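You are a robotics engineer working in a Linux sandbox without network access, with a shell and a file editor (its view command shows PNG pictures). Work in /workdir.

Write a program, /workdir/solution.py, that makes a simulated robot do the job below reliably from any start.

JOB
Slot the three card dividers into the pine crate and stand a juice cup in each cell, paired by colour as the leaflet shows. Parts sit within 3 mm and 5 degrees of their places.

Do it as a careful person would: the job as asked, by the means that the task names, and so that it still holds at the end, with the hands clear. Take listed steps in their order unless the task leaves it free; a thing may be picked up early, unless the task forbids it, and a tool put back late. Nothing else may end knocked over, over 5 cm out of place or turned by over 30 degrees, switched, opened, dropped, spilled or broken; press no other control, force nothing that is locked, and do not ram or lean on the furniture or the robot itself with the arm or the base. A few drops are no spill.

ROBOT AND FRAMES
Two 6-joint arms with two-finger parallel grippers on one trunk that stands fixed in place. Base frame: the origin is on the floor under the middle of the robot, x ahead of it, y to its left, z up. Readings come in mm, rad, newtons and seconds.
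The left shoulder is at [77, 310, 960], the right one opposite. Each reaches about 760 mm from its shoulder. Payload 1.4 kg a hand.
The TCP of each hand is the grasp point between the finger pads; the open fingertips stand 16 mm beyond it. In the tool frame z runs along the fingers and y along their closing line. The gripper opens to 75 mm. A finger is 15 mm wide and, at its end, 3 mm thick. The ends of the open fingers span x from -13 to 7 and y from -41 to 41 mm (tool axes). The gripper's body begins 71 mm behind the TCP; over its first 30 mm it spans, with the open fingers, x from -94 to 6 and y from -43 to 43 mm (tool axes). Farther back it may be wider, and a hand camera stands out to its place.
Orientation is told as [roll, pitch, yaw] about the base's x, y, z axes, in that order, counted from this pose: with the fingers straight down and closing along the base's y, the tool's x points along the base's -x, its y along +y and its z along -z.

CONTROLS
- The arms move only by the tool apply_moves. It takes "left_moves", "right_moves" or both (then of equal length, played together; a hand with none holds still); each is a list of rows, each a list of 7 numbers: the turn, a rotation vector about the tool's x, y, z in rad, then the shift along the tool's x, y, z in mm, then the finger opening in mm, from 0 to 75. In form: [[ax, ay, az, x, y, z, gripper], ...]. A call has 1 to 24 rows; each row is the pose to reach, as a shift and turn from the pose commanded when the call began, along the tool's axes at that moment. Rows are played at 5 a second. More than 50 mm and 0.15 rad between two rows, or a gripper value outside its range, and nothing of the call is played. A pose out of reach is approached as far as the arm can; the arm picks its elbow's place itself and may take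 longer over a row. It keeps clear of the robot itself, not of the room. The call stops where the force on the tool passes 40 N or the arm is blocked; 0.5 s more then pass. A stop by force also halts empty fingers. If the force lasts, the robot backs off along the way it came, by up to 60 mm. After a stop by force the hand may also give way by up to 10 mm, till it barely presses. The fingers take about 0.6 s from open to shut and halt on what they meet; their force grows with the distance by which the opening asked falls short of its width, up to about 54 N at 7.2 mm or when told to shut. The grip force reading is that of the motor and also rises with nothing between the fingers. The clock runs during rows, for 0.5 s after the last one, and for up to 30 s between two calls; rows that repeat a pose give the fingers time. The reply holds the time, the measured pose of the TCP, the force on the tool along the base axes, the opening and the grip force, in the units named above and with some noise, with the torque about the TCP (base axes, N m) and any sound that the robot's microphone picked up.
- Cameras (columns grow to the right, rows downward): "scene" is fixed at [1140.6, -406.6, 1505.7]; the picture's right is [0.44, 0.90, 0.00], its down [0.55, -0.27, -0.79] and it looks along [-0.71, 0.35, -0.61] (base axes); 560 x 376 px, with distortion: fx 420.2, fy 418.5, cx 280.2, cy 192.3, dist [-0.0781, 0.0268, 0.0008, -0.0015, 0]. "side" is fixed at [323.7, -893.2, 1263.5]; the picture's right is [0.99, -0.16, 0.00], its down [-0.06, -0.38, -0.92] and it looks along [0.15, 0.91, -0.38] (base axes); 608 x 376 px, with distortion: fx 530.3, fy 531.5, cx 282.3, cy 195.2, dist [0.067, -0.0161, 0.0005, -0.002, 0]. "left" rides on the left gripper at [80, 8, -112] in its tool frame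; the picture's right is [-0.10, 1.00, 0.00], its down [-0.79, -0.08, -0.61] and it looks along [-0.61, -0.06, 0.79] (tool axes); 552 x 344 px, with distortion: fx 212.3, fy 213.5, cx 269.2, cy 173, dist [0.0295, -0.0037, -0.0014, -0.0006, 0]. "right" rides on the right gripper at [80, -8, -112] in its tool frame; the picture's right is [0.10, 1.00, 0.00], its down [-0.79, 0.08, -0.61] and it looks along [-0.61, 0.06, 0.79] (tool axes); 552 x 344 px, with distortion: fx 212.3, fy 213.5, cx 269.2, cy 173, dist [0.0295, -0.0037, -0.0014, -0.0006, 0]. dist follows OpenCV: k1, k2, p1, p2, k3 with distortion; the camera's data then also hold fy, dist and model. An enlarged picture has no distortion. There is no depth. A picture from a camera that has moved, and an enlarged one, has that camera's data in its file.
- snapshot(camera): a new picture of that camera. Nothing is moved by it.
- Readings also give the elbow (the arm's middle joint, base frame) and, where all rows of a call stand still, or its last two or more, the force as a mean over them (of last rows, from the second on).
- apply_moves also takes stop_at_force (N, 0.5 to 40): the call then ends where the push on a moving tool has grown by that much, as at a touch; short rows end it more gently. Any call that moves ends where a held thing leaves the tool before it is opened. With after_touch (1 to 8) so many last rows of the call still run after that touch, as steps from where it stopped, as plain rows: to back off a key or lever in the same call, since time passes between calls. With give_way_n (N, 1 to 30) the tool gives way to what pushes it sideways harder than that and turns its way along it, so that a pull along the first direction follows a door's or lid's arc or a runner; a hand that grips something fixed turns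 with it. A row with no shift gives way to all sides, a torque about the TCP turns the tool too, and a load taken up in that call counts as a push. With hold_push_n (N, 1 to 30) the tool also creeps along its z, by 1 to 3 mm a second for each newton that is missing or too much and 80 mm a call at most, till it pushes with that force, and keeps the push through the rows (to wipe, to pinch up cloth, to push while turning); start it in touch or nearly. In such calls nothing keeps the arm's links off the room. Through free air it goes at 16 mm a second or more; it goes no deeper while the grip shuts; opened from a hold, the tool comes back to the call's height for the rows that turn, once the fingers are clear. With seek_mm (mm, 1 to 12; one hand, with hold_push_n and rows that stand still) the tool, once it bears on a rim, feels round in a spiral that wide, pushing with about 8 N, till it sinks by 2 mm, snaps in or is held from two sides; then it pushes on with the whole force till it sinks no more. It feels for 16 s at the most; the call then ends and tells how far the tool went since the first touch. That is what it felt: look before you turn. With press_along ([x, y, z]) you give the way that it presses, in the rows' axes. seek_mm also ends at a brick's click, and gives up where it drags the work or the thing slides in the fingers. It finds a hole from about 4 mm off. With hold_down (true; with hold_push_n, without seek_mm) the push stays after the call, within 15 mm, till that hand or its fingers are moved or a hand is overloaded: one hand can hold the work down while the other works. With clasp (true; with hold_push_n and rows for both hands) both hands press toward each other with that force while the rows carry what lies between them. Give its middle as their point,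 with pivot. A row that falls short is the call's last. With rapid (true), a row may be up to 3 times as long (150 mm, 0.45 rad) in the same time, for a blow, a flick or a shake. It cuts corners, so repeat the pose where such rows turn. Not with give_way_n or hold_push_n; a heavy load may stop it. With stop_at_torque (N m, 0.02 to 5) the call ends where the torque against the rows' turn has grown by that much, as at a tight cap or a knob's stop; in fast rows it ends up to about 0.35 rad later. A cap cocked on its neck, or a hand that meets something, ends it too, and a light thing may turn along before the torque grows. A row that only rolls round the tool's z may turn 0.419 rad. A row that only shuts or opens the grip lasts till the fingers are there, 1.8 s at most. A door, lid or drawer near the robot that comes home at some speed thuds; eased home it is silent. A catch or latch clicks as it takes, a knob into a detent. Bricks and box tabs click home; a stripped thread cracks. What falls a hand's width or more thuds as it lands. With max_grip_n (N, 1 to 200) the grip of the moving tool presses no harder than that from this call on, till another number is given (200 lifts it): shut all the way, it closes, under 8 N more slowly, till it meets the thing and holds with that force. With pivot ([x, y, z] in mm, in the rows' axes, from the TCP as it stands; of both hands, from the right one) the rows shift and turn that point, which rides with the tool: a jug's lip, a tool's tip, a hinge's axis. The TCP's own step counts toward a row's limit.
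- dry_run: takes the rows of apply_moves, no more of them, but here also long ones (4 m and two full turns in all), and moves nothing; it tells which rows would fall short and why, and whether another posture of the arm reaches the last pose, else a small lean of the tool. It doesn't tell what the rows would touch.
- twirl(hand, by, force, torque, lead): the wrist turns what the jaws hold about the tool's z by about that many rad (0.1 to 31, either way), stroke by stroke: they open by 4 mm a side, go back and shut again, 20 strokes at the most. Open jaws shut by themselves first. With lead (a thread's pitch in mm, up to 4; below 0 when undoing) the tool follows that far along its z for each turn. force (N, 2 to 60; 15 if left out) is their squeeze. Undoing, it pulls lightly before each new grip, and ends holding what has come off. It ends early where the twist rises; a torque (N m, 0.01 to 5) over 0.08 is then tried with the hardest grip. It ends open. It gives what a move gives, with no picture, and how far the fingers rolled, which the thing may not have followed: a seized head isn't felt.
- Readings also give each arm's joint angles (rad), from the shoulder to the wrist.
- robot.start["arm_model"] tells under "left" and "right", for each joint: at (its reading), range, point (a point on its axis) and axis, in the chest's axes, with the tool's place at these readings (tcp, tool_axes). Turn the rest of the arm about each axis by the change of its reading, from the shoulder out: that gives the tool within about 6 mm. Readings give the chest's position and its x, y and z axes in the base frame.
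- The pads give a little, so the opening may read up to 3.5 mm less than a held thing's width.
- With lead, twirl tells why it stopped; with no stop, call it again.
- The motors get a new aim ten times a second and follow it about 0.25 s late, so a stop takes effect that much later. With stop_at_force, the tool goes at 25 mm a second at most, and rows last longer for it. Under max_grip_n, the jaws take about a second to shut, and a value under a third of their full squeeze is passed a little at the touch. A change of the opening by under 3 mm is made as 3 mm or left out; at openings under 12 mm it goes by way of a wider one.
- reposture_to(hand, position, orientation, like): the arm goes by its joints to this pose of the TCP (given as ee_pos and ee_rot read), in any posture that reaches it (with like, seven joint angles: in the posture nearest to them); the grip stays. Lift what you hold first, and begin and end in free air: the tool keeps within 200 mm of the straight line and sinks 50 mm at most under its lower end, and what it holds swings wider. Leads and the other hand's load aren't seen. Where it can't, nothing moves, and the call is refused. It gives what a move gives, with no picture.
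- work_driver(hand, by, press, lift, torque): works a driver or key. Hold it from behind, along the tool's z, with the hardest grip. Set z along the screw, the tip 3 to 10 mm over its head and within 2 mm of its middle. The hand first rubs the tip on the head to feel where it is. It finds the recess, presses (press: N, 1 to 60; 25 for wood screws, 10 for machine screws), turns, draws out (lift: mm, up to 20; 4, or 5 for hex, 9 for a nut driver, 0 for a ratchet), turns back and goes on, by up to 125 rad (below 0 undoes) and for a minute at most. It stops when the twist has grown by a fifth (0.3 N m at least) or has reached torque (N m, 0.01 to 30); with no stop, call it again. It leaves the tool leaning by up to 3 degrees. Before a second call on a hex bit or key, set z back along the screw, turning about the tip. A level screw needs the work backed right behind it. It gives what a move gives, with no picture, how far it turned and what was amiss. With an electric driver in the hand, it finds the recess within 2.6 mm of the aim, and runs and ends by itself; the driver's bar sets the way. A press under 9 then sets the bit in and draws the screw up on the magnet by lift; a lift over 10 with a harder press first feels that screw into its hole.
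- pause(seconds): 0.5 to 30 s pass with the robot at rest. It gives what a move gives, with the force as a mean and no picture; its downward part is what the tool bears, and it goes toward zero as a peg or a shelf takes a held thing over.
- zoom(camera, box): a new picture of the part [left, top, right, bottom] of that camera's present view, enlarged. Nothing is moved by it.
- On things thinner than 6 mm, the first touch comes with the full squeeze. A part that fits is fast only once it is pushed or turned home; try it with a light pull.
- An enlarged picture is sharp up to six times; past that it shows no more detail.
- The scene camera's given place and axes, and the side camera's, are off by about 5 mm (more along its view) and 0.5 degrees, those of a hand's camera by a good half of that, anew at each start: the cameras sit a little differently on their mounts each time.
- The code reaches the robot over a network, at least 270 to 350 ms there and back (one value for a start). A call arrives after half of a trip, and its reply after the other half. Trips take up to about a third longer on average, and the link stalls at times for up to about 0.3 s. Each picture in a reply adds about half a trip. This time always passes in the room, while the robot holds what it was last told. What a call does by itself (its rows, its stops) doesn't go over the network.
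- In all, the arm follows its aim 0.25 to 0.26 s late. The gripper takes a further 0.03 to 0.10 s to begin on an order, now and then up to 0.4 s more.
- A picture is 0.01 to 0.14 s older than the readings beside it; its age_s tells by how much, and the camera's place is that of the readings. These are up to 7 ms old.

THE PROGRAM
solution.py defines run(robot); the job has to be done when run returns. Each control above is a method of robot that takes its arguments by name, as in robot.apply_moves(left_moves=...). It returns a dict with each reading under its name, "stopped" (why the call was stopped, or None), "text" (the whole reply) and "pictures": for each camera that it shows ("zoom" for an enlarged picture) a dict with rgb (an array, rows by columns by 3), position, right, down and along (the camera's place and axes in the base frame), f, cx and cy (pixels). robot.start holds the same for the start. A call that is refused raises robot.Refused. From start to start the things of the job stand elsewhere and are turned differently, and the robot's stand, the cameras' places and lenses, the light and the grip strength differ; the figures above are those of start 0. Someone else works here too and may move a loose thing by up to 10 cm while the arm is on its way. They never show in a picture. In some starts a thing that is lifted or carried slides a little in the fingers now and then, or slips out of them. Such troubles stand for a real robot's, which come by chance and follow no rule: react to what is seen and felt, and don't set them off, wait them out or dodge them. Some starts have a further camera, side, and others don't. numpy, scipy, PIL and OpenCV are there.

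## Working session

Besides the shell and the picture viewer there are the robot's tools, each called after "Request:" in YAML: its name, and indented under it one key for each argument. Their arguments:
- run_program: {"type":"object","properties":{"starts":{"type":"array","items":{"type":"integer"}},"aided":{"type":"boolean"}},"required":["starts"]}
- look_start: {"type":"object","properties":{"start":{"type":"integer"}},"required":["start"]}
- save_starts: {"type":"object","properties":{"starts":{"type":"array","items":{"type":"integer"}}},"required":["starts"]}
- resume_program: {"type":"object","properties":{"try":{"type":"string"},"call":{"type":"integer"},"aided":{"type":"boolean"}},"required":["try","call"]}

Start 0 reads:
time: 0.0
left_ee_pos: [264.3, 454.1, 1021.2]
left_ee_rot: [0.009, -0.002, 0.009]
left_wrist_force: [-0.9, 0.2, 0.3]
left_moment: [0.02, 0.02, -0.01]
left_opening: 75.0
left_grip_force: 0.0
left_joint angles: [-0.553, 0.084, 0.0, 1.576, 1.478, 1.578, -0.545]
left_elbow: [96.0, 321.8, 1222.9]
right_ee_pos: [257.2, -468.3, 1024.3]
right_ee_rot: [-0.007, 0.004, -0.009]
right_wrist_force: [0.0, -0.5, 0.6]
right_moment: [-0.01, -0.01, 0.03]
right_opening: 75.0
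right_grip_force: 0.1
right_joint angles: [-0.606, 0.096, 0.0, 1.55, 1.496, 1.578, -0.597]
right_elbow: [97.3, -326.0, 1223.0]
chest position: [0.1, 0.1, 960.1]
chest axes: [[1.0, -0.0003, 0.0], [0.0003, 1.0, 0.0], [0.0, 0.0, 1.0]]
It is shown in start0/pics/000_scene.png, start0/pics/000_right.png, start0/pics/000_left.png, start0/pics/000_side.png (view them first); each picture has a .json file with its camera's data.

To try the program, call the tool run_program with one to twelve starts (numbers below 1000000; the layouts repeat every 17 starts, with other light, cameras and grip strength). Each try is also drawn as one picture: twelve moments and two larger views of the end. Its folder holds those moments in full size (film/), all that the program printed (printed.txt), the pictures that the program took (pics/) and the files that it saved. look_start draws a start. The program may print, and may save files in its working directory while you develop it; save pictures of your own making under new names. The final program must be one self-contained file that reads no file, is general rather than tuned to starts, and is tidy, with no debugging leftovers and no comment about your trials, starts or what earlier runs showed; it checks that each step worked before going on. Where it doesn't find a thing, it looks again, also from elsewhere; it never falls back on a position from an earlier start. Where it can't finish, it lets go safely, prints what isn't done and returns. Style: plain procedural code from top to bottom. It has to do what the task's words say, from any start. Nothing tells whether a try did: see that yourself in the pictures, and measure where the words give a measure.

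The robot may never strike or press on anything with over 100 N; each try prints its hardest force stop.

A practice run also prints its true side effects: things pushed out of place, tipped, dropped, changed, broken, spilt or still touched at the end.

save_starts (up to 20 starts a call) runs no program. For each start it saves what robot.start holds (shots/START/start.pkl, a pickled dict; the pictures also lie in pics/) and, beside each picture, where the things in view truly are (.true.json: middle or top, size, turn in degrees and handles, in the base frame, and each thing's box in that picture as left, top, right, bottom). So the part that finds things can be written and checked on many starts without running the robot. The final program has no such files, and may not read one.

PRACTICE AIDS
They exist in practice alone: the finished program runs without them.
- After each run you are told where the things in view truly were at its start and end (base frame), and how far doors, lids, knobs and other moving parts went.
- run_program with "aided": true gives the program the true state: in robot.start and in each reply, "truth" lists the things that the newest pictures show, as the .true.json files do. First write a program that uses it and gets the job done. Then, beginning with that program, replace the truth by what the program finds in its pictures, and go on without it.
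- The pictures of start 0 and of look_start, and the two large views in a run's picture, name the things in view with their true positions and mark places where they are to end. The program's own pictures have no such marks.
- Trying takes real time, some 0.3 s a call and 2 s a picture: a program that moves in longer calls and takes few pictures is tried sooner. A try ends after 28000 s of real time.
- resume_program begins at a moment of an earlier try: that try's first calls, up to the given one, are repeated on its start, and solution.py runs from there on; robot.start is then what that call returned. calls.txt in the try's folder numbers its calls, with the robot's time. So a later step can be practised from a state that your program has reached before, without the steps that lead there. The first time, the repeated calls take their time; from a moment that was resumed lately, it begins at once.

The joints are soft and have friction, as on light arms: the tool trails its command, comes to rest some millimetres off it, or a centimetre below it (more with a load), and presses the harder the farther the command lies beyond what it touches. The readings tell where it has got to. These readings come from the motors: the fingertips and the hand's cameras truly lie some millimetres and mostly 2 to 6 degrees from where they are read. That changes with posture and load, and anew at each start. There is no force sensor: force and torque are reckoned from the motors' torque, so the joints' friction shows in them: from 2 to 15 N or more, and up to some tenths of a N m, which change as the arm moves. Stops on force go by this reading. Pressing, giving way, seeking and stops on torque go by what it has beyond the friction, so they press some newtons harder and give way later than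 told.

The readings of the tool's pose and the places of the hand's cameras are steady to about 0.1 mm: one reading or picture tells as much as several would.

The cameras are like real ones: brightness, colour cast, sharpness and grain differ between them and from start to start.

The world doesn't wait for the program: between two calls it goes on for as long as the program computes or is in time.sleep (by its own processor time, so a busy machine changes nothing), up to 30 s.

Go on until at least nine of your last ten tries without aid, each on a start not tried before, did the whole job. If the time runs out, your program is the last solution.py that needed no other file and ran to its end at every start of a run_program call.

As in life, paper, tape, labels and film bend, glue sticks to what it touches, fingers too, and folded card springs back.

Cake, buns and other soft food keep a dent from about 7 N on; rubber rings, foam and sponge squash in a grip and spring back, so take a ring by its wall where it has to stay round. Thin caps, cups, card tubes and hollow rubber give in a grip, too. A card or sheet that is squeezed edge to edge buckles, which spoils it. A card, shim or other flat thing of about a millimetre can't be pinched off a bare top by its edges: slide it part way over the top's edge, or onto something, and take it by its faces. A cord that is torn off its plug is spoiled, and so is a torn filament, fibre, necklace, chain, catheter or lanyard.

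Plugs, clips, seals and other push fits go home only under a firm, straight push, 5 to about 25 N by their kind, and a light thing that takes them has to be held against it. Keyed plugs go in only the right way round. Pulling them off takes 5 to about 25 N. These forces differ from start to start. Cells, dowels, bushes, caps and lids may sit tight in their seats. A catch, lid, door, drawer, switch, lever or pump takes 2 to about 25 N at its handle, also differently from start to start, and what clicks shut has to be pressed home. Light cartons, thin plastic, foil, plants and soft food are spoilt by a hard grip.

```bash
cd /workdir; ls -laR . | head -60; cat start0/pics/*.json; nproc; free -g; python3 -V; pip list 2>/dev/null | head -50
```

```text
.:
total 16
drwxr-xr-x  4 agent agent 4096 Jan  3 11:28 .
drwxr-xr-x 22 root  root  4096 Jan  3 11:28 ..
drwxr-xr-x  2 agent agent 4096 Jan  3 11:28 pics
drwxr-xr-x  3 agent agent 4096 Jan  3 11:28 start0

./pics:
total 8
drwxr-xr-x 2 agent agent 4096 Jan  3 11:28 .
drwxr-xr-x 4 agent agent 4096 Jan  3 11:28 ..

./start0:
total 12
drwxr-xr-x 3 agent agent 4096 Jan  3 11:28 .
drwxr-xr-x 4 agent agent 4096 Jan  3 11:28 ..
drwxr-xr-x 2 agent agent 4096 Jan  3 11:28 pics

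./start0/pics:
total 1252
drwxr-xr-x 2 agent agent   4096 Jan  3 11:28 .
drwxr-xr-x 3 agent agent   4096 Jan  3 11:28 ..
-rw-r--r-- 1 agent agent    276 Jan  1  1970 000_left.json
-rw-r--r-- 1 agent agent 304203 Jan  1  1970 000_left.png
-rw-r--r-- 1 agent agent    277 Jan  1  1970 000_right.json
-rw-r--r-- 1 agent agent 224933 Jan  1  1970 000_right.png
-rw-r--r-- 1 agent agent    276 Jan  1  1970 000_scene.json
-rw-r--r-- 1 agent agent 328449 Jan  1  1970 000_scene.png
-rw-r--r-- 1 agent agent    271 Jan  1  1970 000_side.json
-rw-r--r-- 1 agent agent 389277 Jan  1  1970 000_side.png
{"position": [184.0, 461.9, 1132.1], "right": [0.088, 0.9961, 0.0079], "down": [0.7864, -0.0743, 0.6131], "along": [0.6113, -0.0477, -0.7899], "f": 212.3, "cx": 269.2, "cy": 173.0, "fy": 213.5, "dist": [0.0295, -0.0037, -0.0014, -0.0006, 0], "model": "radial", "age_s": 0.108}{"position": [178.1, -474.8, 1136.2], "right": [-0.0881, 0.9961, -0.0069], "down": [0.7889, 0.074, 0.6101], "along": [0.6081, 0.0484, -0.7923], "f": 212.3, "cx": 269.2, "cy": 173.0, "fy": 213.5, "dist": [0.0295, -0.0037, -0.0014, -0.0006, 0], "model": "radial", "age_s": 0.105}{"position": [1140.6, -406.6, 1505.7], "right": [0.4405, 0.8977, 0.0], "down": [0.5493, -0.2696, -0.7909], "along": [-0.7101, 0.3484, -0.6119], "f": 420.2, "cx": 280.2, "cy": 192.3, "fy": 418.5, "dist": [-0.0781, 0.0268, 0.0008, -0.0015, 0], "model": "radial", "age_s": 0.097}{"position": [323.7, -893.2, 1263.5], "right": [0.9872, -0.1592, 0.0], "down": [-0.0613, -0.38, -0.923], "along": [0.1469, 0.9112, -0.3849], "f": 530.3, "cx": 282.3, "cy": 195.2, "fy": 531.5, "dist": [0.067, -0.0161, 0.0005, -0.002, 0], "model": "radial", "age_s": 0.115}2
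               total        used        free      shared  buff/cache   available
Mem:               3           0           3           0           0           3
Swap:              0           0           0
Python 3.13.15
```

View /workdir/start0/pics/000_scene.png

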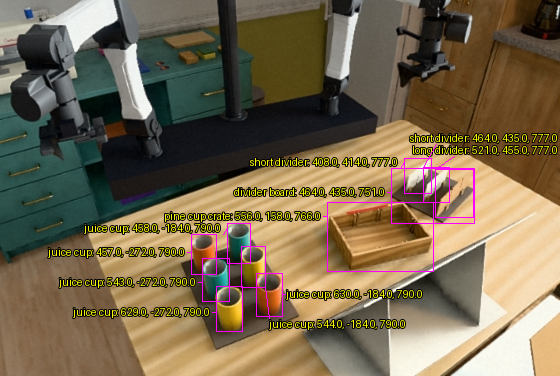

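View /workdir/start0/pics/000_right.png

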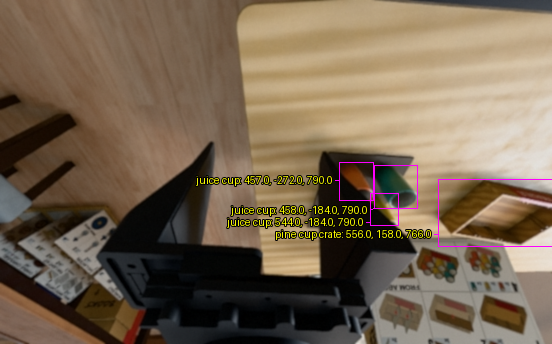

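View /workdir/start0/pics/000_left.png

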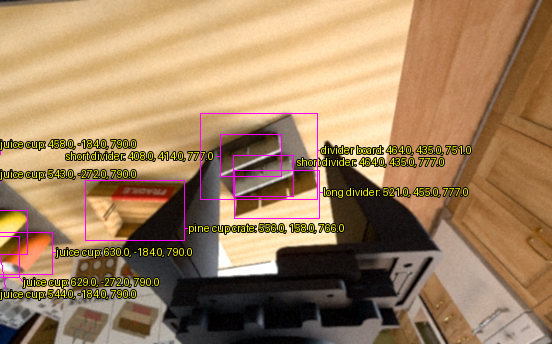

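View /workdir/start0/pics/000_side.png

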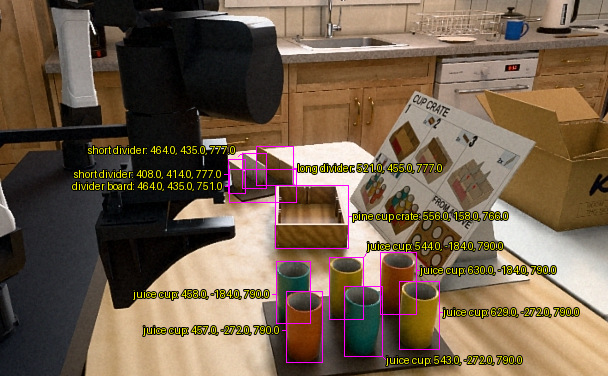

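Request:
save_starts:
  starts: [0,1,2,3,4,5,6,7,8,9,10,11,12,13,14,15,16]

```text
shots/0: start.pkl, pics/000_scene.true.json, pics/000_right.true.json, pics/000_left.true.json, pics/000_side.true.json
shots/1: start.pkl, pics/000_scene.true.json, pics/000_right.true.json, pics/000_left.true.json, pics/000_side.true.json
shots/2: start.pkl, pics/000_scene.true.json, pics/000_right.true.json, pics/000_left.true.json, pics/000_side.true.json
shots/3: start.pkl, pics/000_scene.true.json, pics/000_right.true.json, pics/000_left.true.json, pics/000_side.true.json
shots/4: start.pkl, pics/000_scene.true.json, pics/000_right.true.json, pics/000_left.true.json, pics/000_side.true.json
shots/5: start.pkl, pics/000_scene.true.json, pics/000_right.true.json, pics/000_left.true.json, pics/000_side.true.json
shots/6: start.pkl, pics/000_scene.true.json, pics/000_right.true.json, pics/000_left.true.json, pics/000_side.true.json
shots/7: start.pkl, pics/000_scene.true.json, pics/000_right.true.json, pics/000_left.true.json, pics/000_side.true.json
shots/8: start.pkl, pics/000_scene.true.json, pics/000_right.true.json, pics/000_left.true.json, pics/000_side.true.json
shots/9: start.pkl, pics/000_scene.true.json, pics/000_right.true.json, pics/000_left.true.json, pics/000_side.true.json
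shots/10: start.pkl, pics/000_scene.true.json, pics/000_right.true.json, pics/000_left.true.json, pics/000_side.true.json
shots/11: start.pkl, pics/000_scene.true.json, pics/000_right.true.json, pics/000_left.true.json, pics/000_side.true.json
shots/12: start.pkl, pics/000_scene.true.json, pics/000_right.true.json, pics/000_left.true.json, pics/000_side.true.json
shots/13: start.pkl, pics/000_scene.true.json, pics/000_right.true.json, pics/000_left.true.json, pics/000_side.true.json
shots/14: start.pkl, pics/000_scene.true.json, pics/000_right.true.json, pics/000_left.true.json, pics/000_side.true.json
shots/15: start.pkl, pics/000_scene.true.json, pics/000_right.true.json, pics/000_left.true.json, pics/000_side.true.json
shots/16: start.pkl, pics/000_scene.true.json, pics/000_right.true.json, pics/000_left.true.json, pics/000_side.true.json
```

```bash
cd /workdir; ls -R shots | head -40; python3 -c "
import numpy, scipy, cv2, PIL; print(numpy.__version__, scipy.__version__, cv2.__version__, PIL.__version__)"; python3 -c "import matplotlib"; python3 -c "import mujoco"; cat shots/0/pics/*scene.true.json
```

```text
shots:
0
1
10
11
12
13
14
15
16
2
3
4
5
6
7
8
9

shots/0:
pics
start.pkl

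shots/0/pics:
000_left.json
000_left.png
000_left.true.json
000_right.json
000_right.png
000_right.true.json
000_scene.json
000_scene.png
000_scene.true.json
000_side.json
000_side.png
000_side.true.json

shots/1:
pics
start.pkl
2.3.5 1.16.1 4.12.0 12.3.0
{"time_s": 0.0, "things": [{"name": "pine cup crate", "centre": [556.0, 158.0, 766.0], "size": [218.0, 149.0, 52.0], "yaw": -100.0, "tilt": 0, "foot_top_z": [740.0, 792.0], "box": [327, 202, 433, 271]}, {"name": "long divider", "centre": [521.0, 455.0, 777.0], "size": [202.0, 3.0, 62.0], "yaw": -70.0, "tilt": 0, "foot_top_z": [746.0, 808.0], "box": [435, 169, 473, 217]}, {"name": "short divider", "centre": [408.0, 414.0, 777.0], "size": [133.0, 3.0, 62.0], "yaw": -70.0, "tilt": 0, "foot_top_z": [746.0, 808.0], "box": [404, 158, 431, 193]}, {"name": "short divider", "centre": [464.0, 435.0, 777.0], "size": [133.0, 3.0, 62.0], "yaw": -70.0, "tilt": 0, "foot_top_z": [746.0, 808.0], "box": [423, 167, 449, 202]}, {"name": "juice cup", "centre": [543.0, -272.0, 790.0], "size": [52.0, 52.0, 88.0], "yaw": -90.0, "tilt": 0, "foot_top_z": [746.0, 834.0], "box": [202, 258, 229, 301]}, {"name": "juice cup", "centre": [458.0, -184.0, 790.0], "size": [52.0, 52.0, 88.0], "yaw": -90.0, "tilt": 0, "foot_top_z": [746.0, 834.0], "box": [227, 223, 250, 263]}, {"name": "juice cup", "centre": [629.0, -272.0, 790.0], "size": [52.0, 52.0, 88.0], "yaw": -90.0, "tilt": 0, "foot_top_z": [746.0, 834.0], "box": [216, 286, 242, 331]}, {"name": "juice cup", "centre": [544.0, -184.0, 790.0], "size": [52.0, 52.0, 88.0], "yaw": -90.0, "tilt": 0, "foot_top_z": [746.0, 834.0], "box": [241, 246, 265, 287]}, {"name": "juice cup", "centre": [457.0, -272.0, 790.0], "size": [52.0, 52.0, 88.0], "yaw": -90.0, "tilt": 0, "foot_top_z": [746.0, 834.0], "box": [191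, 234, 216, 274]}, {"name": "juice cup", "centre": [630.0, -184.0, 790.0], "size": [52.0, 52.0, 88.0], "yaw": -90.0, "tilt": 0, "foot_top_z": [746.0, 834.0], "box": [256, 273, 282, 316]}, {"name": "divider board", "centre": [464.0, 435.0, 751.0], "size": [210.0, 170.0, 22.0], "yaw": -70.0, "tilt": 0, "foot_top_z": [740.0, 762.0], "box": [391, 168, 474, 223]}]}Traceback (most recent call last):
  File "<string>", line 1, in <module>
    import matplotlib
ModuleNotFoundError: No module named 'matplotlib'
```

```bash
cd /workdir; cat > show_starts.py <<'E'
import json,pickle,glob,numpy as np,cv2
for s in range(17):
    st=pickle.load(open(f'shots/{s}/start.pkl','rb'))
    T={}
    for f in glob.glob(f'shots/{s}/pics/*.true.json'):
        for t in json.load(open(f))['things']:
            T[(t['name'],tuple(t['centre']))]=t
    print('---',s,list(st['pictures']),st['left_ee_pos'],st['right_ee_pos'],st['chest position'] if 'chest position' in st else '', np.round(st['pictures']['scene']['position']))
    for k in sorted(T): t=T[k]; print('   ',t['name'],t['centre'],t['size'],t['yaw'],t['foot_top_z'],{a:b for a,b in t.items() if a not in('name','centre','size','yaw','foot_top_z','box','tilt')})
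st=pickle.load(open(f'shots/0/start.pkl','rb'))
for k,v in st.items():
    if k=='pictures':
        for c,p in v.items(): print(c,{a:(b if a!='rgb' else b.shape) for a,b in p.items()})
    else: print(k,v)
E
python3 show_starts.py
```

```text
--- 0 ['scene', 'right', 'left', 'side'] [264.3, 454.1, 1021.2] [257.2, -468.3, 1024.3] [0.1, 0.1, 960.1] [1141. -407. 1506.]
    divider board [464.0, 435.0, 751.0] [210.0, 170.0, 22.0] -70.0 [740.0, 762.0] {}
    juice cup [457.0, -272.0, 790.0] [52.0, 52.0, 88.0] -90.0 [746.0, 834.0] {}
    juice cup [458.0, -184.0, 790.0] [52.0, 52.0, 88.0] -90.0 [746.0, 834.0] {}
    juice cup [543.0, -272.0, 790.0] [52.0, 52.0, 88.0] -90.0 [746.0, 834.0] {}
    juice cup [544.0, -184.0, 790.0] [52.0, 52.0, 88.0] -90.0 [746.0, 834.0] {}
    juice cup [629.0, -272.0, 790.0] [52.0, 52.0, 88.0] -90.0 [746.0, 834.0] {}
    juice cup [630.0, -184.0, 790.0] [52.0, 52.0, 88.0] -90.0 [746.0, 834.0] {}
    long divider [521.0, 455.0, 777.0] [202.0, 3.0, 62.0] -70.0 [746.0, 808.0] {}
    pine cup crate [556.0, 158.0, 766.0] [218.0, 149.0, 52.0] -100.0 [740.0, 792.0] {}
    short divider [408.0, 414.0, 777.0] [133.0, 3.0, 62.0] -70.0 [746.0, 808.0] {}
    short divider [464.0, 435.0, 777.0] [133.0, 3.0, 62.0] -70.0 [746.0, 808.0] {}
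--- 1 ['scene', 'right', 'left', 'side'] [251.6, 469.0, 1019.8] [270.1, -454.2, 1009.9] [0.1, -0.0, 960.1] [ 204. -536. 1703.]
    divider board [416.0, 454.0, 751.0] [210.0, 170.0, 22.0] -72.0 [740.0, 762.0] {}
    juice cup [487.0, -148.0, 790.0] [52.0, 52.0, 88.0] -87.0 [746.0, 834.0] {}
    juice cup [491.0, -235.0, 790.0] [52.0, 52.0, 88.0] -87.0 [746.0, 834.0] {}
    juice cup [573.0, -143.0, 790.0] [52.0, 52.0, 88.0] -87.0 [746.0, 834.0] {}
    juice cup [577.0, -231.0, 790.0] [52.0, 52.0, 88.0] -87.0 [746.0, 834.0] {}
    juice cup [659.0, -139.0, 790.0] [52.0, 52.0, 88.0] -87.0 [746.0, 834.0] {}
    juice cup [663.0, -227.0, 790.0] [52.0, 52.0, 88.0] -87.0 [746.0, 834.0] {}
    long divider [473.0, 473.0, 777.0] [202.0, 3.0, 62.0] -72.0 [746.0, 808.0] {}
    pine cup crate [526.0, 204.0, 766.0] [218.0, 149.0, 52.0] -62.0 [740.0, 792.0] {}
    short divider [359.0, 436.0, 777.0] [133.0, 3.0, 62.0] -72.0 [746.0, 808.0] {}
    short divider [416.0, 454.0, 777.0] [133.0, 3.0, 62.0] -72.0 [746.0, 808.0] {}
--- 2 ['scene', 'right', 'left', 'side'] [301.3, 389.8, 967.4] [199.7, -520.2, 1024.0] [-0.1, -0.0, 960.1] [  46.  888. 2317.]
    cup board [474.0, -391.0, 743.0] [190.0, 260.0, 6.0] -109.0 [740.0, 746.0] {}
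    divider board [581.0, 323.0, 751.0] [210.0, 170.0, 22.0] -107.0 [740.0, 762.0] {}
    juice cup [379.0, -404.0, 790.0] [52.0, 52.0, 88.0] -109.0 [746.0, 834.0] {}
    juice cup [407.0, -321.0, 790.0] [52.0, 52.0, 88.0] -109.0 [746.0, 834.0] {}
    juice cup [460.0, -432.0, 790.0] [52.0, 52.0, 88.0] -109.0 [746.0, 834.0] {}
    juice cup [489.0, -349.0, 790.0] [52.0, 52.0, 88.0] -109.0 [746.0, 834.0] {}
    juice cup [542.0, -460.0, 790.0] [52.0, 52.0, 88.0] -109.0 [746.0, 834.0] {}
    juice cup [570.0, -377.0, 790.0] [52.0, 52.0, 88.0] -109.0 [746.0, 834.0] {}
    long divider [638.0, 305.0, 777.0] [202.0, 3.0, 62.0] -107.0 [746.0, 808.0] {}
    pine cup crate [544.0, -25.0, 766.0] [218.0, 149.0, 52.0] -106.0 [740.0, 792.0] {}
    short divider [524.0, 340.0, 777.0] [133.0, 3.0, 62.0] -107.0 [746.0, 808.0] {}
    short divider [581.0, 323.0, 777.0] [133.0, 3.0, 62.0] -107.0 [746.0, 808.0] {}
--- 3 ['scene', 'right', 'left', 'side'] [246.4, 481.5, 968.2] [275.6, -444.6, 968.5] [0.1, -0.1, 959.9] [ 222. -552. 1689.]
    divider board [392.0, 510.0, 751.0] [210.0, 170.0, 22.0] -68.0 [740.0, 762.0] {}
    juice cup [490.0, -132.0, 790.0] [52.0, 52.0, 88.0] -82.0 [746.0, 834.0] {}
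    juice cup [502.0, -219.0, 790.0] [52.0, 52.0, 88.0] -82.0 [746.0, 834.0] {}
    juice cup [575.0, -121.0, 790.0] [52.0, 52.0, 88.0] -82.0 [746.0, 834.0] {}
    juice cup [587.0, -208.0, 790.0] [52.0, 52.0, 88.0] -82.0 [746.0, 834.0] {}
    juice cup [661.0, -109.0, 790.0] [52.0, 52.0, 88.0] -82.0 [746.0, 834.0] {}
    juice cup [673.0, -196.0, 790.0] [52.0, 52.0, 88.0] -82.0 [746.0, 834.0] {}
    long divider [447.0, 532.0, 777.0] [202.0, 3.0, 62.0] -68.0 [746.0, 808.0] {}
    pine cup crate [512.0, 209.0, 766.0] [218.0, 149.0, 52.0] -50.0 [740.0, 792.0] {}
    short divider [336.0, 487.0, 777.0] [133.0, 3.0, 62.0] -68.0 [746.0, 808.0] {}
    short divider [392.0, 510.0, 777.0] [133.0, 3.0, 62.0] -68.0 [746.0, 808.0] {}
--- 4 ['scene', 'right', 'left', 'side'] [311.8, 358.5, 967.5] [167.8, -537.9, 967.4] [-0.1, -0.1, 960.2] [ 280.  463. 1669.]
    cup board [429.0, -431.0, 743.0] [190.0, 260.0, 6.0] -107.0 [740.0, 746.0] {}
    divider board [594.0, 199.0, 751.0] [210.0, 170.0, 22.0] -103.0 [740.0, 762.0] {}
    juice cup [334.0, -447.0, 790.0] [52.0, 52.0, 88.0] -107.0 [746.0, 834.0] {}
    juice cup [360.0, -363.0, 790.0] [52.0, 52.0, 88.0] -107.0 [746.0, 834.0] {}
    juice cup [416.0, -473.0, 790.0] [52.0, 52.0, 88.0] -107.0 [746.0, 834.0] {}
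    juice cup [442.0, -389.0, 790.0] [52.0, 52.0, 88.0] -107.0 [746.0, 834.0] {}
    juice cup [498.0, -498.0, 790.0] [52.0, 52.0, 88.0] -107.0 [746.0, 834.0] {}
    juice cup [525.0, -414.0, 790.0] [52.0, 52.0, 88.0] -107.0 [746.0, 834.0] {}
    long divider [653.0, 186.0, 777.0] [202.0, 3.0, 62.0] -103.0 [746.0, 808.0] {}
    pine cup crate [526.0, -94.0, 766.0] [218.0, 149.0, 52.0] -93.0 [740.0, 792.0] {}
    short divider [536.0, 213.0, 777.0] [133.0, 3.0, 62.0] -103.0 [746.0, 808.0] {}
    short divider [594.0, 199.0, 777.0] [133.0, 3.0, 62.0] -103.0 [746.0, 808.0] {}
--- 5 ['scene', 'right', 'left', 'side'] [296.1, 404.0, 971.6] [212.0, -511.4, 995.0] [-0.1, 0.0, 960.0] [ 165.  926. 1777.]
    cup board [472.0, -349.0, 743.0] [190.0, 260.0, 6.0] -105.0 [740.0, 746.0] {}
    divider board [578.0, 333.0, 751.0] [210.0, 170.0, 22.0] -106.0 [740.0, 762.0] {}
    juice cup [378.0, -368.0, 790.0] [52.0, 52.0, 88.0] -105.0 [746.0, 834.0] {}
    juice cup [401.0, -283.0, 790.0] [52.0, 52.0, 88.0] -105.0 [746.0, 834.0] {}
    juice cup [461.0, -391.0, 790.0] [52.0, 52.0, 88.0] -105.0 [746.0, 834.0] {}
    juice cup [484.0, -306.0, 790.0] [52.0, 52.0, 88.0] -105.0 [746.0, 834.0] {}
    juice cup [544.0, -414.0, 790.0] [52.0, 52.0, 88.0] -105.0 [746.0, 834.0] {}
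    juice cup [567.0, -329.0, 790.0] [52.0, 52.0, 88.0] -105.0 [746.0, 834.0] {}
    long divider [636.0, 316.0, 777.0] [202.0, 3.0, 62.0] -106.0 [746.0, 808.0] {}
    pine cup crate [591.0, -4.0, 766.0] [218.0, 149.0, 52.0] -99.0 [740.0, 792.0] {}
    short divider [520.0, 349.0, 777.0] [133.0, 3.0, 62.0] -106.0 [746.0, 808.0] {}
    short divider [578.0, 333.0, 777.0] [133.0, 3.0, 62.0] -106.0 [746.0, 808.0] {}
--- 6 ['scene', 'right', 'left', 'side'] [271.9, -19.8, 969.4] [311.9, -344.0, 967.8] [0.0, -0.3, 959.9] [ 510.  527. 1626.]
    cup board [461.0, -415.0, 743.0] [190.0, 260.0, 6.0] -106.0 [740.0, 746.0] {}
    juice cup [366.0, -434.0, 790.0] [52.0, 52.0, 88.0] -106.0 [746.0, 834.0] {}
    juice cup [391.0, -349.0, 790.0] [52.0, 52.0, 88.0] -106.0 [746.0, 834.0] {}
    juice cup [449.0, -458.0, 790.0] [52.0, 52.0, 88.0] -106.0 [746.0, 834.0] {}
    juice cup [473.0, -373.0, 790.0] [52.0, 52.0, 88.0] -106.0 [746.0, 834.0] {}
    juice cup [531.0, -482.0, 790.0] [52.0, 52.0, 88.0] -106.0 [746.0, 834.0] {}
    juice cup [556.0, -397.0, 790.0] [52.0, 52.0, 88.0] -106.0 [746.0, 834.0] {}
    long divider [633.0, 231.0, 777.0] [202.0, 3.0, 62.0] -93.0 [746.0, 808.0] {}
    pine cup crate [577.0, -134.0, 766.0] [218.0, 149.0, 52.0] -101.0 [740.0, 792.0] {}
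    short divider [513.0, 236.0, 777.0] [133.0, 3.0, 62.0] -93.0 [746.0, 808.0] {}
    short divider [573.0, 233.0, 777.0] [133.0, 3.0, 62.0] -93.0 [746.0, 808.0] {}
--- 7 ['scene', 'right', 'left', 'side'] [298.4, 395.4, 967.0] [205.4, -515.5, 968.1] [0.1, 0.0, 960.1] [1201. -417. 1447.]
    cup board [499.0, -337.0, 743.0] [190.0, 260.0, 6.0] -109.0 [740.0, 746.0] {}
    divider board [530.0, 320.0, 751.0] [210.0, 170.0, 22.0] -93.0 [740.0, 762.0] {}
    juice cup [403.0, -351.0, 790.0] [52.0, 52.0, 88.0] -109.0 [746.0, 834.0] {}
    juice cup [431.0, -267.0, 790.0] [52.0, 52.0, 88.0] -109.0 [746.0, 834.0] {}
    juice cup [485.0, -378.0, 790.0] [52.0, 52.0, 88.0] -109.0 [746.0, 834.0] {}
    juice cup [513.0, -295.0, 790.0] [52.0, 52.0, 88.0] -109.0 [746.0, 834.0] {}
    juice cup [566.0, -406.0, 790.0] [52.0, 52.0, 88.0] -109.0 [746.0, 834.0] {}
    juice cup [594.0, -322.0, 790.0] [52.0, 52.0, 88.0] -109.0 [746.0, 834.0] {}
    long divider [590.0, 317.0, 777.0] [202.0, 3.0, 62.0] -93.0 [746.0, 808.0] {}
    pine cup crate [536.0, -57.0, 766.0] [218.0, 149.0, 52.0] -85.0 [740.0, 792.0] {}
    short divider [470.0, 324.0, 777.0] [133.0, 3.0, 62.0] -93.0 [746.0, 808.0] {}
    short divider [530.0, 320.0, 777.0] [133.0, 3.0, 62.0] -93.0 [746.0, 808.0] {}
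--- 8 ['scene', 'right', 'left', 'side'] [292.9, 413.7, 967.1] [218.3, -503.8, 968.2] [0.1, 0.1, 960.0] [ 215. -682. 1618.]
    cup board [498.0, -314.0, 743.0] [190.0, 260.0, 6.0] -101.0 [740.0, 746.0] {}
    divider board [539.0, 330.0, 751.0] [210.0, 170.0, 22.0] -106.0 [740.0, 762.0] {}
    juice cup [405.0, -340.0, 790.0] [52.0, 52.0, 88.0] -101.0 [746.0, 834.0] {}
    juice cup [422.0, -254.0, 790.0] [52.0, 52.0, 88.0] -101.0 [746.0, 834.0] {}
    juice cup [489.0, -357.0, 790.0] [52.0, 52.0, 88.0] -101.0 [746.0, 834.0] {}
    juice cup [507.0, -271.0, 790.0] [52.0, 52.0, 88.0] -101.0 [746.0, 834.0] {}
    juice cup [573.0, -374.0, 790.0] [52.0, 52.0, 88.0] -101.0 [746.0, 834.0] {}
    juice cup [591.0, -288.0, 790.0] [52.0, 52.0, 88.0] -101.0 [746.0, 834.0] {}
    long divider [597.0, 314.0, 777.0] [202.0, 3.0, 62.0] -106.0 [746.0, 808.0] {}
    pine cup crate [544.0, 6.0, 766.0] [218.0, 149.0, 52.0] -72.0 [740.0, 792.0] {}
    short divider [481.0, 346.0, 777.0] [133.0, 3.0, 62.0] -106.0 [746.0, 808.0] {}
    short divider [539.0, 330.0, 777.0] [133.0, 3.0, 62.0] -106.0 [746.0, 808.0] {}
--- 9 ['scene', 'right', 'left', 'side'] [239.3, 483.3, 1017.5] [277.9, -436.8, 968.1] [-0.0, 0.0, 960.0] [  65. -694. 1983.]
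    divider board [425.0, 515.0, 751.0] [210.0, 170.0, 22.0] -64.0 [740.0, 762.0] {}
    juice cup [483.0, -123.0, 790.0] [52.0, 52.0, 88.0] -78.0 [746.0, 834.0] {}
    juice cup [502.0, -209.0, 790.0] [52.0, 52.0, 88.0] -78.0 [746.0, 834.0] {}
    juice cup [567.0, -105.0, 790.0] [52.0, 52.0, 88.0] -78.0 [746.0, 834.0] {}
    juice cup [586.0, -191.0, 790.0] [52.0, 52.0, 88.0] -78.0 [746.0, 834.0] {}
    juice cup [651.0, -86.0, 790.0] [52.0, 52.0, 88.0] -78.0 [746.0, 834.0] {}
    juice cup [670.0, -172.0, 790.0] [52.0, 52.0, 88.0] -78.0 [746.0, 834.0] {}
    long divider [479.0, 541.0, 777.0] [202.0, 3.0, 62.0] -64.0 [746.0, 808.0] {}
    pine cup crate [514.0, 232.0, 766.0] [218.0, 149.0, 52.0] -74.0 [740.0, 792.0] {}
    short divider [371.0, 489.0, 777.0] [133.0, 3.0, 62.0] -64.0 [746.0, 808.0] {}
    short divider [425.0, 515.0, 777.0] [133.0, 3.0, 62.0] -64.0 [746.0, 808.0] {}
--- 10 ['scene', 'right', 'left', 'side'] [250.3, 471.3, 967.1] [265.9, -447.9, 989.8] [-0.2, -0.1, 960.0] [ 960.  688. 1540.]
    divider board [421.0, 498.0, 751.0] [210.0, 170.0, 22.0] -74.0 [740.0, 762.0] {}
    juice cup [460.0, -114.0, 790.0] [52.0, 52.0, 88.0] -89.0 [746.0, 834.0] {}
    juice cup [461.0, -202.0, 790.0] [52.0, 52.0, 88.0] -89.0 [746.0, 834.0] {}
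    juice cup [546.0, -112.0, 790.0] [52.0, 52.0, 88.0] -89.0 [746.0, 834.0] {}
    juice cup [547.0, -200.0, 790.0] [52.0, 52.0, 88.0] -89.0 [746.0, 834.0] {}
    juice cup [632.0, -111.0, 790.0] [52.0, 52.0, 88.0] -89.0 [746.0, 834.0] {}
    juice cup [633.0, -199.0, 790.0] [52.0, 52.0, 88.0] -89.0 [746.0, 834.0] {}
    long divider [479.0, 514.0, 777.0] [202.0, 3.0, 62.0] -74.0 [746.0, 808.0] {}
    pine cup crate [537.0, 145.0, 766.0] [218.0, 149.0, 52.0] -72.0 [740.0, 792.0] {}
    short divider [363.0, 482.0, 777.0] [133.0, 3.0, 62.0] -74.0 [746.0, 808.0] {}
    short divider [421.0, 498.0, 777.0] [133.0, 3.0, 62.0] -74.0 [746.0, 808.0] {}
--- 11 ['scene', 'right', 'left', 'side'] [274.1, 13.9, 968.8] [312.4, -322.2, 1007.3] [-0.0, -0.0, 960.0] [ 543.  525. 1661.]
    cup board [454.0, -412.0, 743.0] [190.0, 260.0, 6.0] -111.0 [740.0, 746.0] {}
    juice cup [357.0, -421.0, 790.0] [52.0, 52.0, 88.0] -111.0 [746.0, 834.0] {}
    juice cup [389.0, -339.0, 790.0] [52.0, 52.0, 88.0] -111.0 [746.0, 834.0] {}
    juice cup [438.0, -453.0, 790.0] [52.0, 52.0, 88.0] -111.0 [746.0, 834.0] {}
    juice cup [469.0, -371.0, 790.0] [52.0, 52.0, 88.0] -111.0 [746.0, 834.0] {}
    juice cup [518.0, -484.0, 790.0] [52.0, 52.0, 88.0] -111.0 [746.0, 834.0] {}
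    juice cup [550.0, -402.0, 790.0] [52.0, 52.0, 88.0] -111.0 [746.0, 834.0] {}
    long divider [659.0, 264.0, 777.0] [202.0, 3.0, 62.0] -102.0 [746.0, 808.0] {}
    pine cup crate [573.0, -88.0, 766.0] [218.0, 149.0, 52.0] -131.0 [740.0, 792.0] {}
    short divider [542.0, 289.0, 777.0] [133.0, 3.0, 62.0] -102.0 [746.0, 808.0] {}
    short divider [601.0, 276.0, 777.0] [133.0, 3.0, 62.0] -102.0 [746.0, 808.0] {}
--- 12 ['scene', 'right', 'left', 'side'] [294.6, 404.6, 965.9] [212.0, -510.4, 1010.6] [-0.0, 0.1, 960.0] [  40.  732. 1899.]
    cup board [459.0, -371.0, 743.0] [190.0, 260.0, 6.0] -104.0 [740.0, 746.0] {}
    divider board [573.0, 318.0, 751.0] [210.0, 170.0, 22.0] -125.0 [740.0, 762.0] {}
    juice cup [365.0, -393.0, 790.0] [52.0, 52.0, 88.0] -104.0 [746.0, 834.0] {}
    juice cup [386.0, -307.0, 790.0] [52.0, 52.0, 88.0] -104.0 [746.0, 834.0] {}
    juice cup [449.0, -413.0, 790.0] [52.0, 52.0, 88.0] -104.0 [746.0, 834.0] {}
    juice cup [470.0, -328.0, 790.0] [52.0, 52.0, 88.0] -104.0 [746.0, 834.0] {}
    juice cup [532.0, -434.0, 790.0] [52.0, 52.0, 88.0] -104.0 [746.0, 834.0] {}
    juice cup [553.0, -348.0, 790.0] [52.0, 52.0, 88.0] -104.0 [746.0, 834.0] {}
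    long divider [622.0, 284.0, 777.0] [202.0, 3.0, 62.0] -125.0 [746.0, 808.0] {}
    pine cup crate [579.0, 40.0, 766.0] [218.0, 149.0, 52.0] -102.0 [740.0, 792.0] {}
    short divider [524.0, 352.0, 777.0] [133.0, 3.0, 62.0] -125.0 [746.0, 808.0] {}
    short divider [573.0, 318.0, 777.0] [133.0, 3.0, 62.0] -125.0 [746.0, 808.0] {}
--- 13 ['scene', 'right', 'left', 'side'] [351.3, 183.7, 968.9] [264.0, -459.1, 968.1] [0.2, 0.2, 960.0] [ 832. -640. 1533.]
    cup board [545.0, -223.0, 743.0] [190.0, 260.0, 6.0] -79.0 [740.0, 746.0] {}
    divider board [456.0, 471.0, 751.0] [210.0, 170.0, 22.0] -90.0 [740.0, 762.0] {}
    juice cup [452.0, -196.0, 790.0] [52.0, 52.0, 88.0] -79.0 [746.0, 834.0] {}
    juice cup [469.0, -283.0, 790.0] [52.0, 52.0, 88.0] -79.0 [746.0, 834.0] {}
    juice cup [537.0, -180.0, 790.0] [52.0, 52.0, 88.0] -79.0 [746.0, 834.0] {}
    juice cup [553.0, -266.0, 790.0] [52.0, 52.0, 88.0] -79.0 [746.0, 834.0] {}
    juice cup [621.0, -164.0, 790.0] [52.0, 52.0, 88.0] -79.0 [746.0, 834.0] {}
    juice cup [638.0, -250.0, 790.0] [52.0, 52.0, 88.0] -79.0 [746.0, 834.0] {}
    long divider [516.0, 471.0, 777.0] [202.0, 3.0, 62.0] -90.0 [746.0, 808.0] {}
    pine cup crate [552.0, 188.0, 766.0] [218.0, 149.0, 52.0] -86.0 [740.0, 792.0] {}
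    short divider [396.0, 471.0, 777.0] [133.0, 3.0, 62.0] -90.0 [746.0, 808.0] {}
    short divider [456.0, 471.0, 777.0] [133.0, 3.0, 62.0] -90.0 [746.0, 808.0] {}
--- 14 ['scene', 'right', 'left', 'side'] [273.5, 24.4, 968.9] [180.2, -529.2, 968.0] [0.2, 0.1, 960.0] [-236.  831. 2228.]
    cup board [451.0, -396.0, 743.0] [190.0, 260.0, 6.0] -103.0 [740.0, 746.0] {}
    juice cup [358.0, -419.0, 790.0] [52.0, 52.0, 88.0] -103.0 [746.0, 834.0] {}
    juice cup [378.0, -333.0, 790.0] [52.0, 52.0, 88.0] -103.0 [746.0, 834.0] {}
    juice cup [442.0, -439.0, 790.0] [52.0, 52.0, 88.0] -103.0 [746.0, 834.0] {}
    juice cup [461.0, -353.0, 790.0] [52.0, 52.0, 88.0] -103.0 [746.0, 834.0] {}
    juice cup [525.0, -458.0, 790.0] [52.0, 52.0, 88.0] -103.0 [746.0, 834.0] {}
    juice cup [545.0, -372.0, 790.0] [52.0, 52.0, 88.0] -103.0 [746.0, 834.0] {}
    long divider [642.0, 283.0, 777.0] [202.0, 3.0, 62.0] -99.0 [746.0, 808.0] {}
    pine cup crate [532.0, -113.0, 766.0] [218.0, 149.0, 52.0] -100.0 [740.0, 792.0] {}
    short divider [523.0, 302.0, 777.0] [133.0, 3.0, 62.0] -99.0 [746.0, 808.0] {}
    short divider [583.0, 292.0, 777.0] [133.0, 3.0, 62.0] -99.0 [746.0, 808.0] {}
--- 15 ['scene', 'right', 'left', 'side'] [265.7, 458.9, 966.5] [256.5, -467.0, 967.2] [-0.0, 0.0, 959.9] [ 121. -495. 1707.]
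    cup board [537.0, -247.0, 743.0] [190.0, 260.0, 6.0] -103.0 [740.0, 746.0] {}
    divider board [489.0, 463.0, 751.0] [210.0, 170.0, 22.0] -76.0 [740.0, 762.0] {}
    juice cup [443.0, -270.0, 790.0] [52.0, 52.0, 88.0] -103.0 [746.0, 834.0] {}
    juice cup [464.0, -184.0, 790.0] [52.0, 52.0, 88.0] -103.0 [746.0, 834.0] {}
    juice cup [527.0, -290.0, 790.0] [52.0, 52.0, 88.0] -103.0 [746.0, 834.0] {}
    juice cup [548.0, -204.0, 790.0] [52.0, 52.0, 88.0] -103.0 [746.0, 834.0] {}
    juice cup [611.0, -310.0, 790.0] [52.0, 52.0, 88.0] -103.0 [746.0, 834.0] {}
    juice cup [631.0, -224.0, 790.0] [52.0, 52.0, 88.0] -103.0 [746.0, 834.0] {}
    long divider [547.0, 477.0, 777.0] [202.0, 3.0, 62.0] -76.0 [746.0, 808.0] {}
    pine cup crate [568.0, 177.0, 766.0] [218.0, 149.0, 52.0] -89.0 [740.0, 792.0] {}
    short divider [430.0, 449.0, 777.0] [133.0, 3.0, 62.0] -76.0 [746.0, 808.0] {}
    short divider [489.0, 463.0, 777.0] [133.0, 3.0, 62.0] -76.0 [746.0, 808.0] {}
--- 16 ['scene', 'right', 'left', 'side'] [273.5, -3.8, 968.7] [181.9, -528.8, 992.6] [-0.1, -0.1, 959.9] [ 389.  732. 1472.]
    cup board [460.0, -405.0, 743.0] [190.0, 260.0, 6.0] -104.0 [740.0, 746.0] {}
    juice cup [366.0, -427.0, 790.0] [52.0, 52.0, 88.0] -104.0 [746.0, 834.0] {}
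    juice cup [388.0, -341.0, 790.0] [52.0, 52.0, 88.0] -104.0 [746.0, 834.0] {}
    juice cup [449.0, -448.0, 790.0] [52.0, 52.0, 88.0] -104.0 [746.0, 834.0] {}
    juice cup [471.0, -363.0, 790.0] [52.0, 52.0, 88.0] -104.0 [746.0, 834.0] {}
    juice cup [532.0, -469.0, 790.0] [52.0, 52.0, 88.0] -104.0 [746.0, 834.0] {}
    juice cup [554.0, -384.0, 790.0] [52.0, 52.0, 88.0] -104.0 [746.0, 834.0] {}
    long divider [670.0, 279.0, 777.0] [202.0, 3.0, 62.0] -81.0 [746.0, 808.0] {}
    pine cup crate [561.0, -102.0, 766.0] [218.0, 149.0, 52.0] -75.0 [740.0, 792.0] {}
    short divider [551.0, 260.0, 777.0] [133.0, 3.0, 62.0] -81.0 [746.0, 808.0] {}
    short divider [610.0, 269.0, 777.0] [133.0, 3.0, 62.0] -81.0 [746.0, 808.0] {}
stopped None
text time: 0.0
left_ee_pos: [264.3, 454.1, 1021.2]
left_ee_rot: [0.009, -0.002, 0.009]
left_wrist_force: [-0.9, 0.2, 0.3]
left_moment: [0.02, 0.02, -0.01]
left_opening: 75.0
left_grip_force: 0.0
left_joint angles: [-0.553, 0.084, 0.0, 1.576, 1.478, 1.578, -0.545]
left_elbow: [96.0, 321.8, 1222.9]
right_ee_pos: [257.2, -468.3, 1024.3]
right_ee_rot: [-0.007, 0.004, -0.009]
right_wrist_force: [0.0, -0.5, 0.6]
right_moment: [-0.01, -0.01, 0.03]
right_opening: 75.0
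right_grip_force: 0.1
right_joint angles: [-0.606, 0.096, 0.0, 1.55, 1.496, 1.578, -0.597]
right_elbow: [97.3, -326.0, 1223.0]
chest position: [0.1, 0.1, 960.1]
chest axes: [[1.0, -0.0003, 0.0], [0.0003, 1.0, 0.0], [0.0, 0.0, 1.0]]
time 0.0
left_ee_pos [264.3, 454.1, 1021.2]
left_ee_rot [0.009, -0.002, 0.009]
left_wrist_force [-0.9, 0.2, 0.3]
left_moment [0.02, 0.02, -0.01]
left_opening 75.0
left_grip_force 0.0
left_joint angles [-0.553, 0.084, 0.0, 1.576, 1.478, 1.578, -0.545]
left_elbow [96.0, 321.8, 1222.9]
right_ee_pos [257.2, -468.3, 1024.3]
right_ee_rot [-0.007, 0.004, -0.009]
right_wrist_force [0.0, -0.5, 0.6]
right_moment [-0.01, -0.01, 0.03]
right_opening 75.0
right_grip_force 0.1
right_joint angles [-0.606, 0.096, 0.0, 1.55, 1.496, 1.578, -0.597]
right_elbow [97.3, -326.0, 1223.0]
chest position [0.1, 0.1, 960.1]
chest axes [[1.0, -0.0003, 0.0], [0.0003, 1.0, 0.0], [0.0, 0.0, 1.0]]
scene {'position': array([1140.6, -406.6, 1505.7]), 'right': array([0.4405, 0.8977, 0.    ]), 'down': array([ 0.5493, -0.2696, -0.7909]), 'along': array([-0.7101,  0.3484, -0.6119]), 'f': 420.2, 'cx': 280.2, 'cy': 192.3, 'fy': 418.5, 'dist': array([-0.0781,  0.0268,  0.0008, -0.0015,  0.    ]), 'model': 'radial', 'age_s': 0.097, 'rgb': (376, 560, 3)}
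right {'position': array([ 178.1, -474.8, 1136.2]), 'right': array([-0.0881,  0.9961, -0.0069]), 'down': array([0.7889, 0.074 , 0.6101]), 'along': array([ 0.6081,  0.0484, -0.7923]), 'f': 212.3, 'cx': 269.2, 'cy': 173.0, 'fy': 213.5, 'dist': array([ 0.0295, -0.0037, -0.0014, -0.0006,  0.    ]), 'model': 'radial', 'age_s': 0.105, 'rgb': (344, 552, 3)}
left {'position': array([ 184. ,  461.9, 1132.1]), 'right': array([0.088 , 0.9961, 0.0079]), 'down': array([ 0.7864, -0.0743,  0.6131]), 'along': array([ 0.6113, -0.0477, -0.7899]), 'f': 212.3, 'cx': 269.2, 'cy': 173.0, 'fy': 213.5, 'dist': array([ 0.0295, -0.0037, -0.0014, -0.0006,  0.    ]), 'model': 'radial', 'age_s': 0.108, 'rgb': (344, 552, 3)}
side {'position': array([ 323.7, -893.2, 1263.5]), 'right': array([ 0.9872, -0.1592,  0.    ]), 'down': array([-0.0613, -0.38  , -0.923 ]), 'along': array([ 0.1469,  0.9112, -0.3849]), 'f': 530.3, 'cx': 282.3, 'cy': 195.2, 'fy': 531.5, 'dist': array([ 0.067 , -0.0161,  0.0005, -0.002 ,  0.    ]), 'model': 'radial', 'age_s': 0.115, 'rgb': (376, 608, 3)}
arm_model {'left': {'at': [-0.55362, 0.08308, 0.00017, 1.57551, 1.47812, 1.57708, -0.54402], 'range': [[-2.58309, 3.01942], [-1.53589, 2.05949], [0.0, 0.0], [0.03491, 3.05433], [-1.53589, 1.53589], [0.03491, 3.10669], [-2.05949, 2.05949]], 'point': [[60.0, 300.0, -40.9], [77.0, 310.5, 0.0], [77.0, 310.5, 0.0], [95.7, 322.0, 263.1], [307.7, 453.1, 301.4], [341.6, 474.1, 227.6], [308.1, 453.6, 192.1]], 'axis': [[0.0, 0.0, -1.0], [-0.5258, 0.8506, 0.0], [0.0, 0.0, 0.0], [-0.5258, 0.8506, 0.0], [-0.5258, 0.8506, 0.0], [0.8506, 0.5258, 0.0049], [-0.0009, -0.0079, 1.0]], 'slides': [False, False, False, False, False, False, False], 'tcp': [264.2, 454.2, 61.1], 'tool_axes': [[-1.0, -0.0096, -0.001], [-0.0096, 0.9999, 0.0079], [0.0009, 0.0079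, -1.0]]}, 'right': {'at': [-0.60563, 0.09547, 0.0, 1.5495, 1.4954, 1.57813, -0.5969], 'range': [[-2.58309, 3.01942], [-1.53589, 2.05949], [0.0, 0.0], [0.03491, 3.05433], [-1.53589, 1.53589], [0.03491, 3.10669], [-2.05949, 2.05949]], 'point': [[60.0, -300.0, -40.9], [76.5, -311.4, 0.0], [76.5, -311.4, 0.0], [97.1, -325.7, 262.8], [301.7, -467.3, 304.5], [334.2, -489.9, 230.6], [301.6, -467.6, 195.2]], 'axis': [[0.0, 0.0, 1.0], [0.5693, 0.8221, 0.0], [0.0, 0.0, 0.0], [0.5693, 0.8221, 0.0], [0.5693, 0.8221, 0.0], [-0.8221, 0.5693, -0.0014], [-0.003, -0.0067, -1.0]], 'slides': [False, False, False, False, False, False, False], 'tcp': [257.2, -468.1, 64.3], 'tool_axes': [[-1.0, 0.0088, 0.0029], [0.0088, 0.9999, -0.0068], [-0.003, -0.0067, -1.0]]}}
```

```bash
cd /workdir; mkdir -p v; python3 -c "
import cv2,numpy as np
ims=[cv2.resize(cv2.imread(f'shots/{s}/pics/000_scene.png'),(560,376)) for s in range(17)]
print([cv2.imread(f'shots/{s}/pics/000_scene.png').shape for s in range(17)])
ims.append(ims[0]*0)
cv2.imwrite('v/a.png',np.vstack([np.hstack(ims[i*3:i*3+3]) for i in range(3)]))
cv2.imwrite('v/b.png',np.vstack([np.hstack(ims[i*3:i*3+3]) for i in range(3,6)]))
"
```

```text
[(376, 560, 3), (376, 560, 3), (376, 560, 3), (376, 560, 3), (376, 560, 3), (376, 560, 3), (376, 560, 3), (376, 560, 3), (376, 560, 3), (376, 560, 3), (376, 560, 3), (376, 560, 3), (376, 560, 3), (376, 560, 3), (376, 560, 3), (376, 560, 3), (376, 560, 3)]
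```

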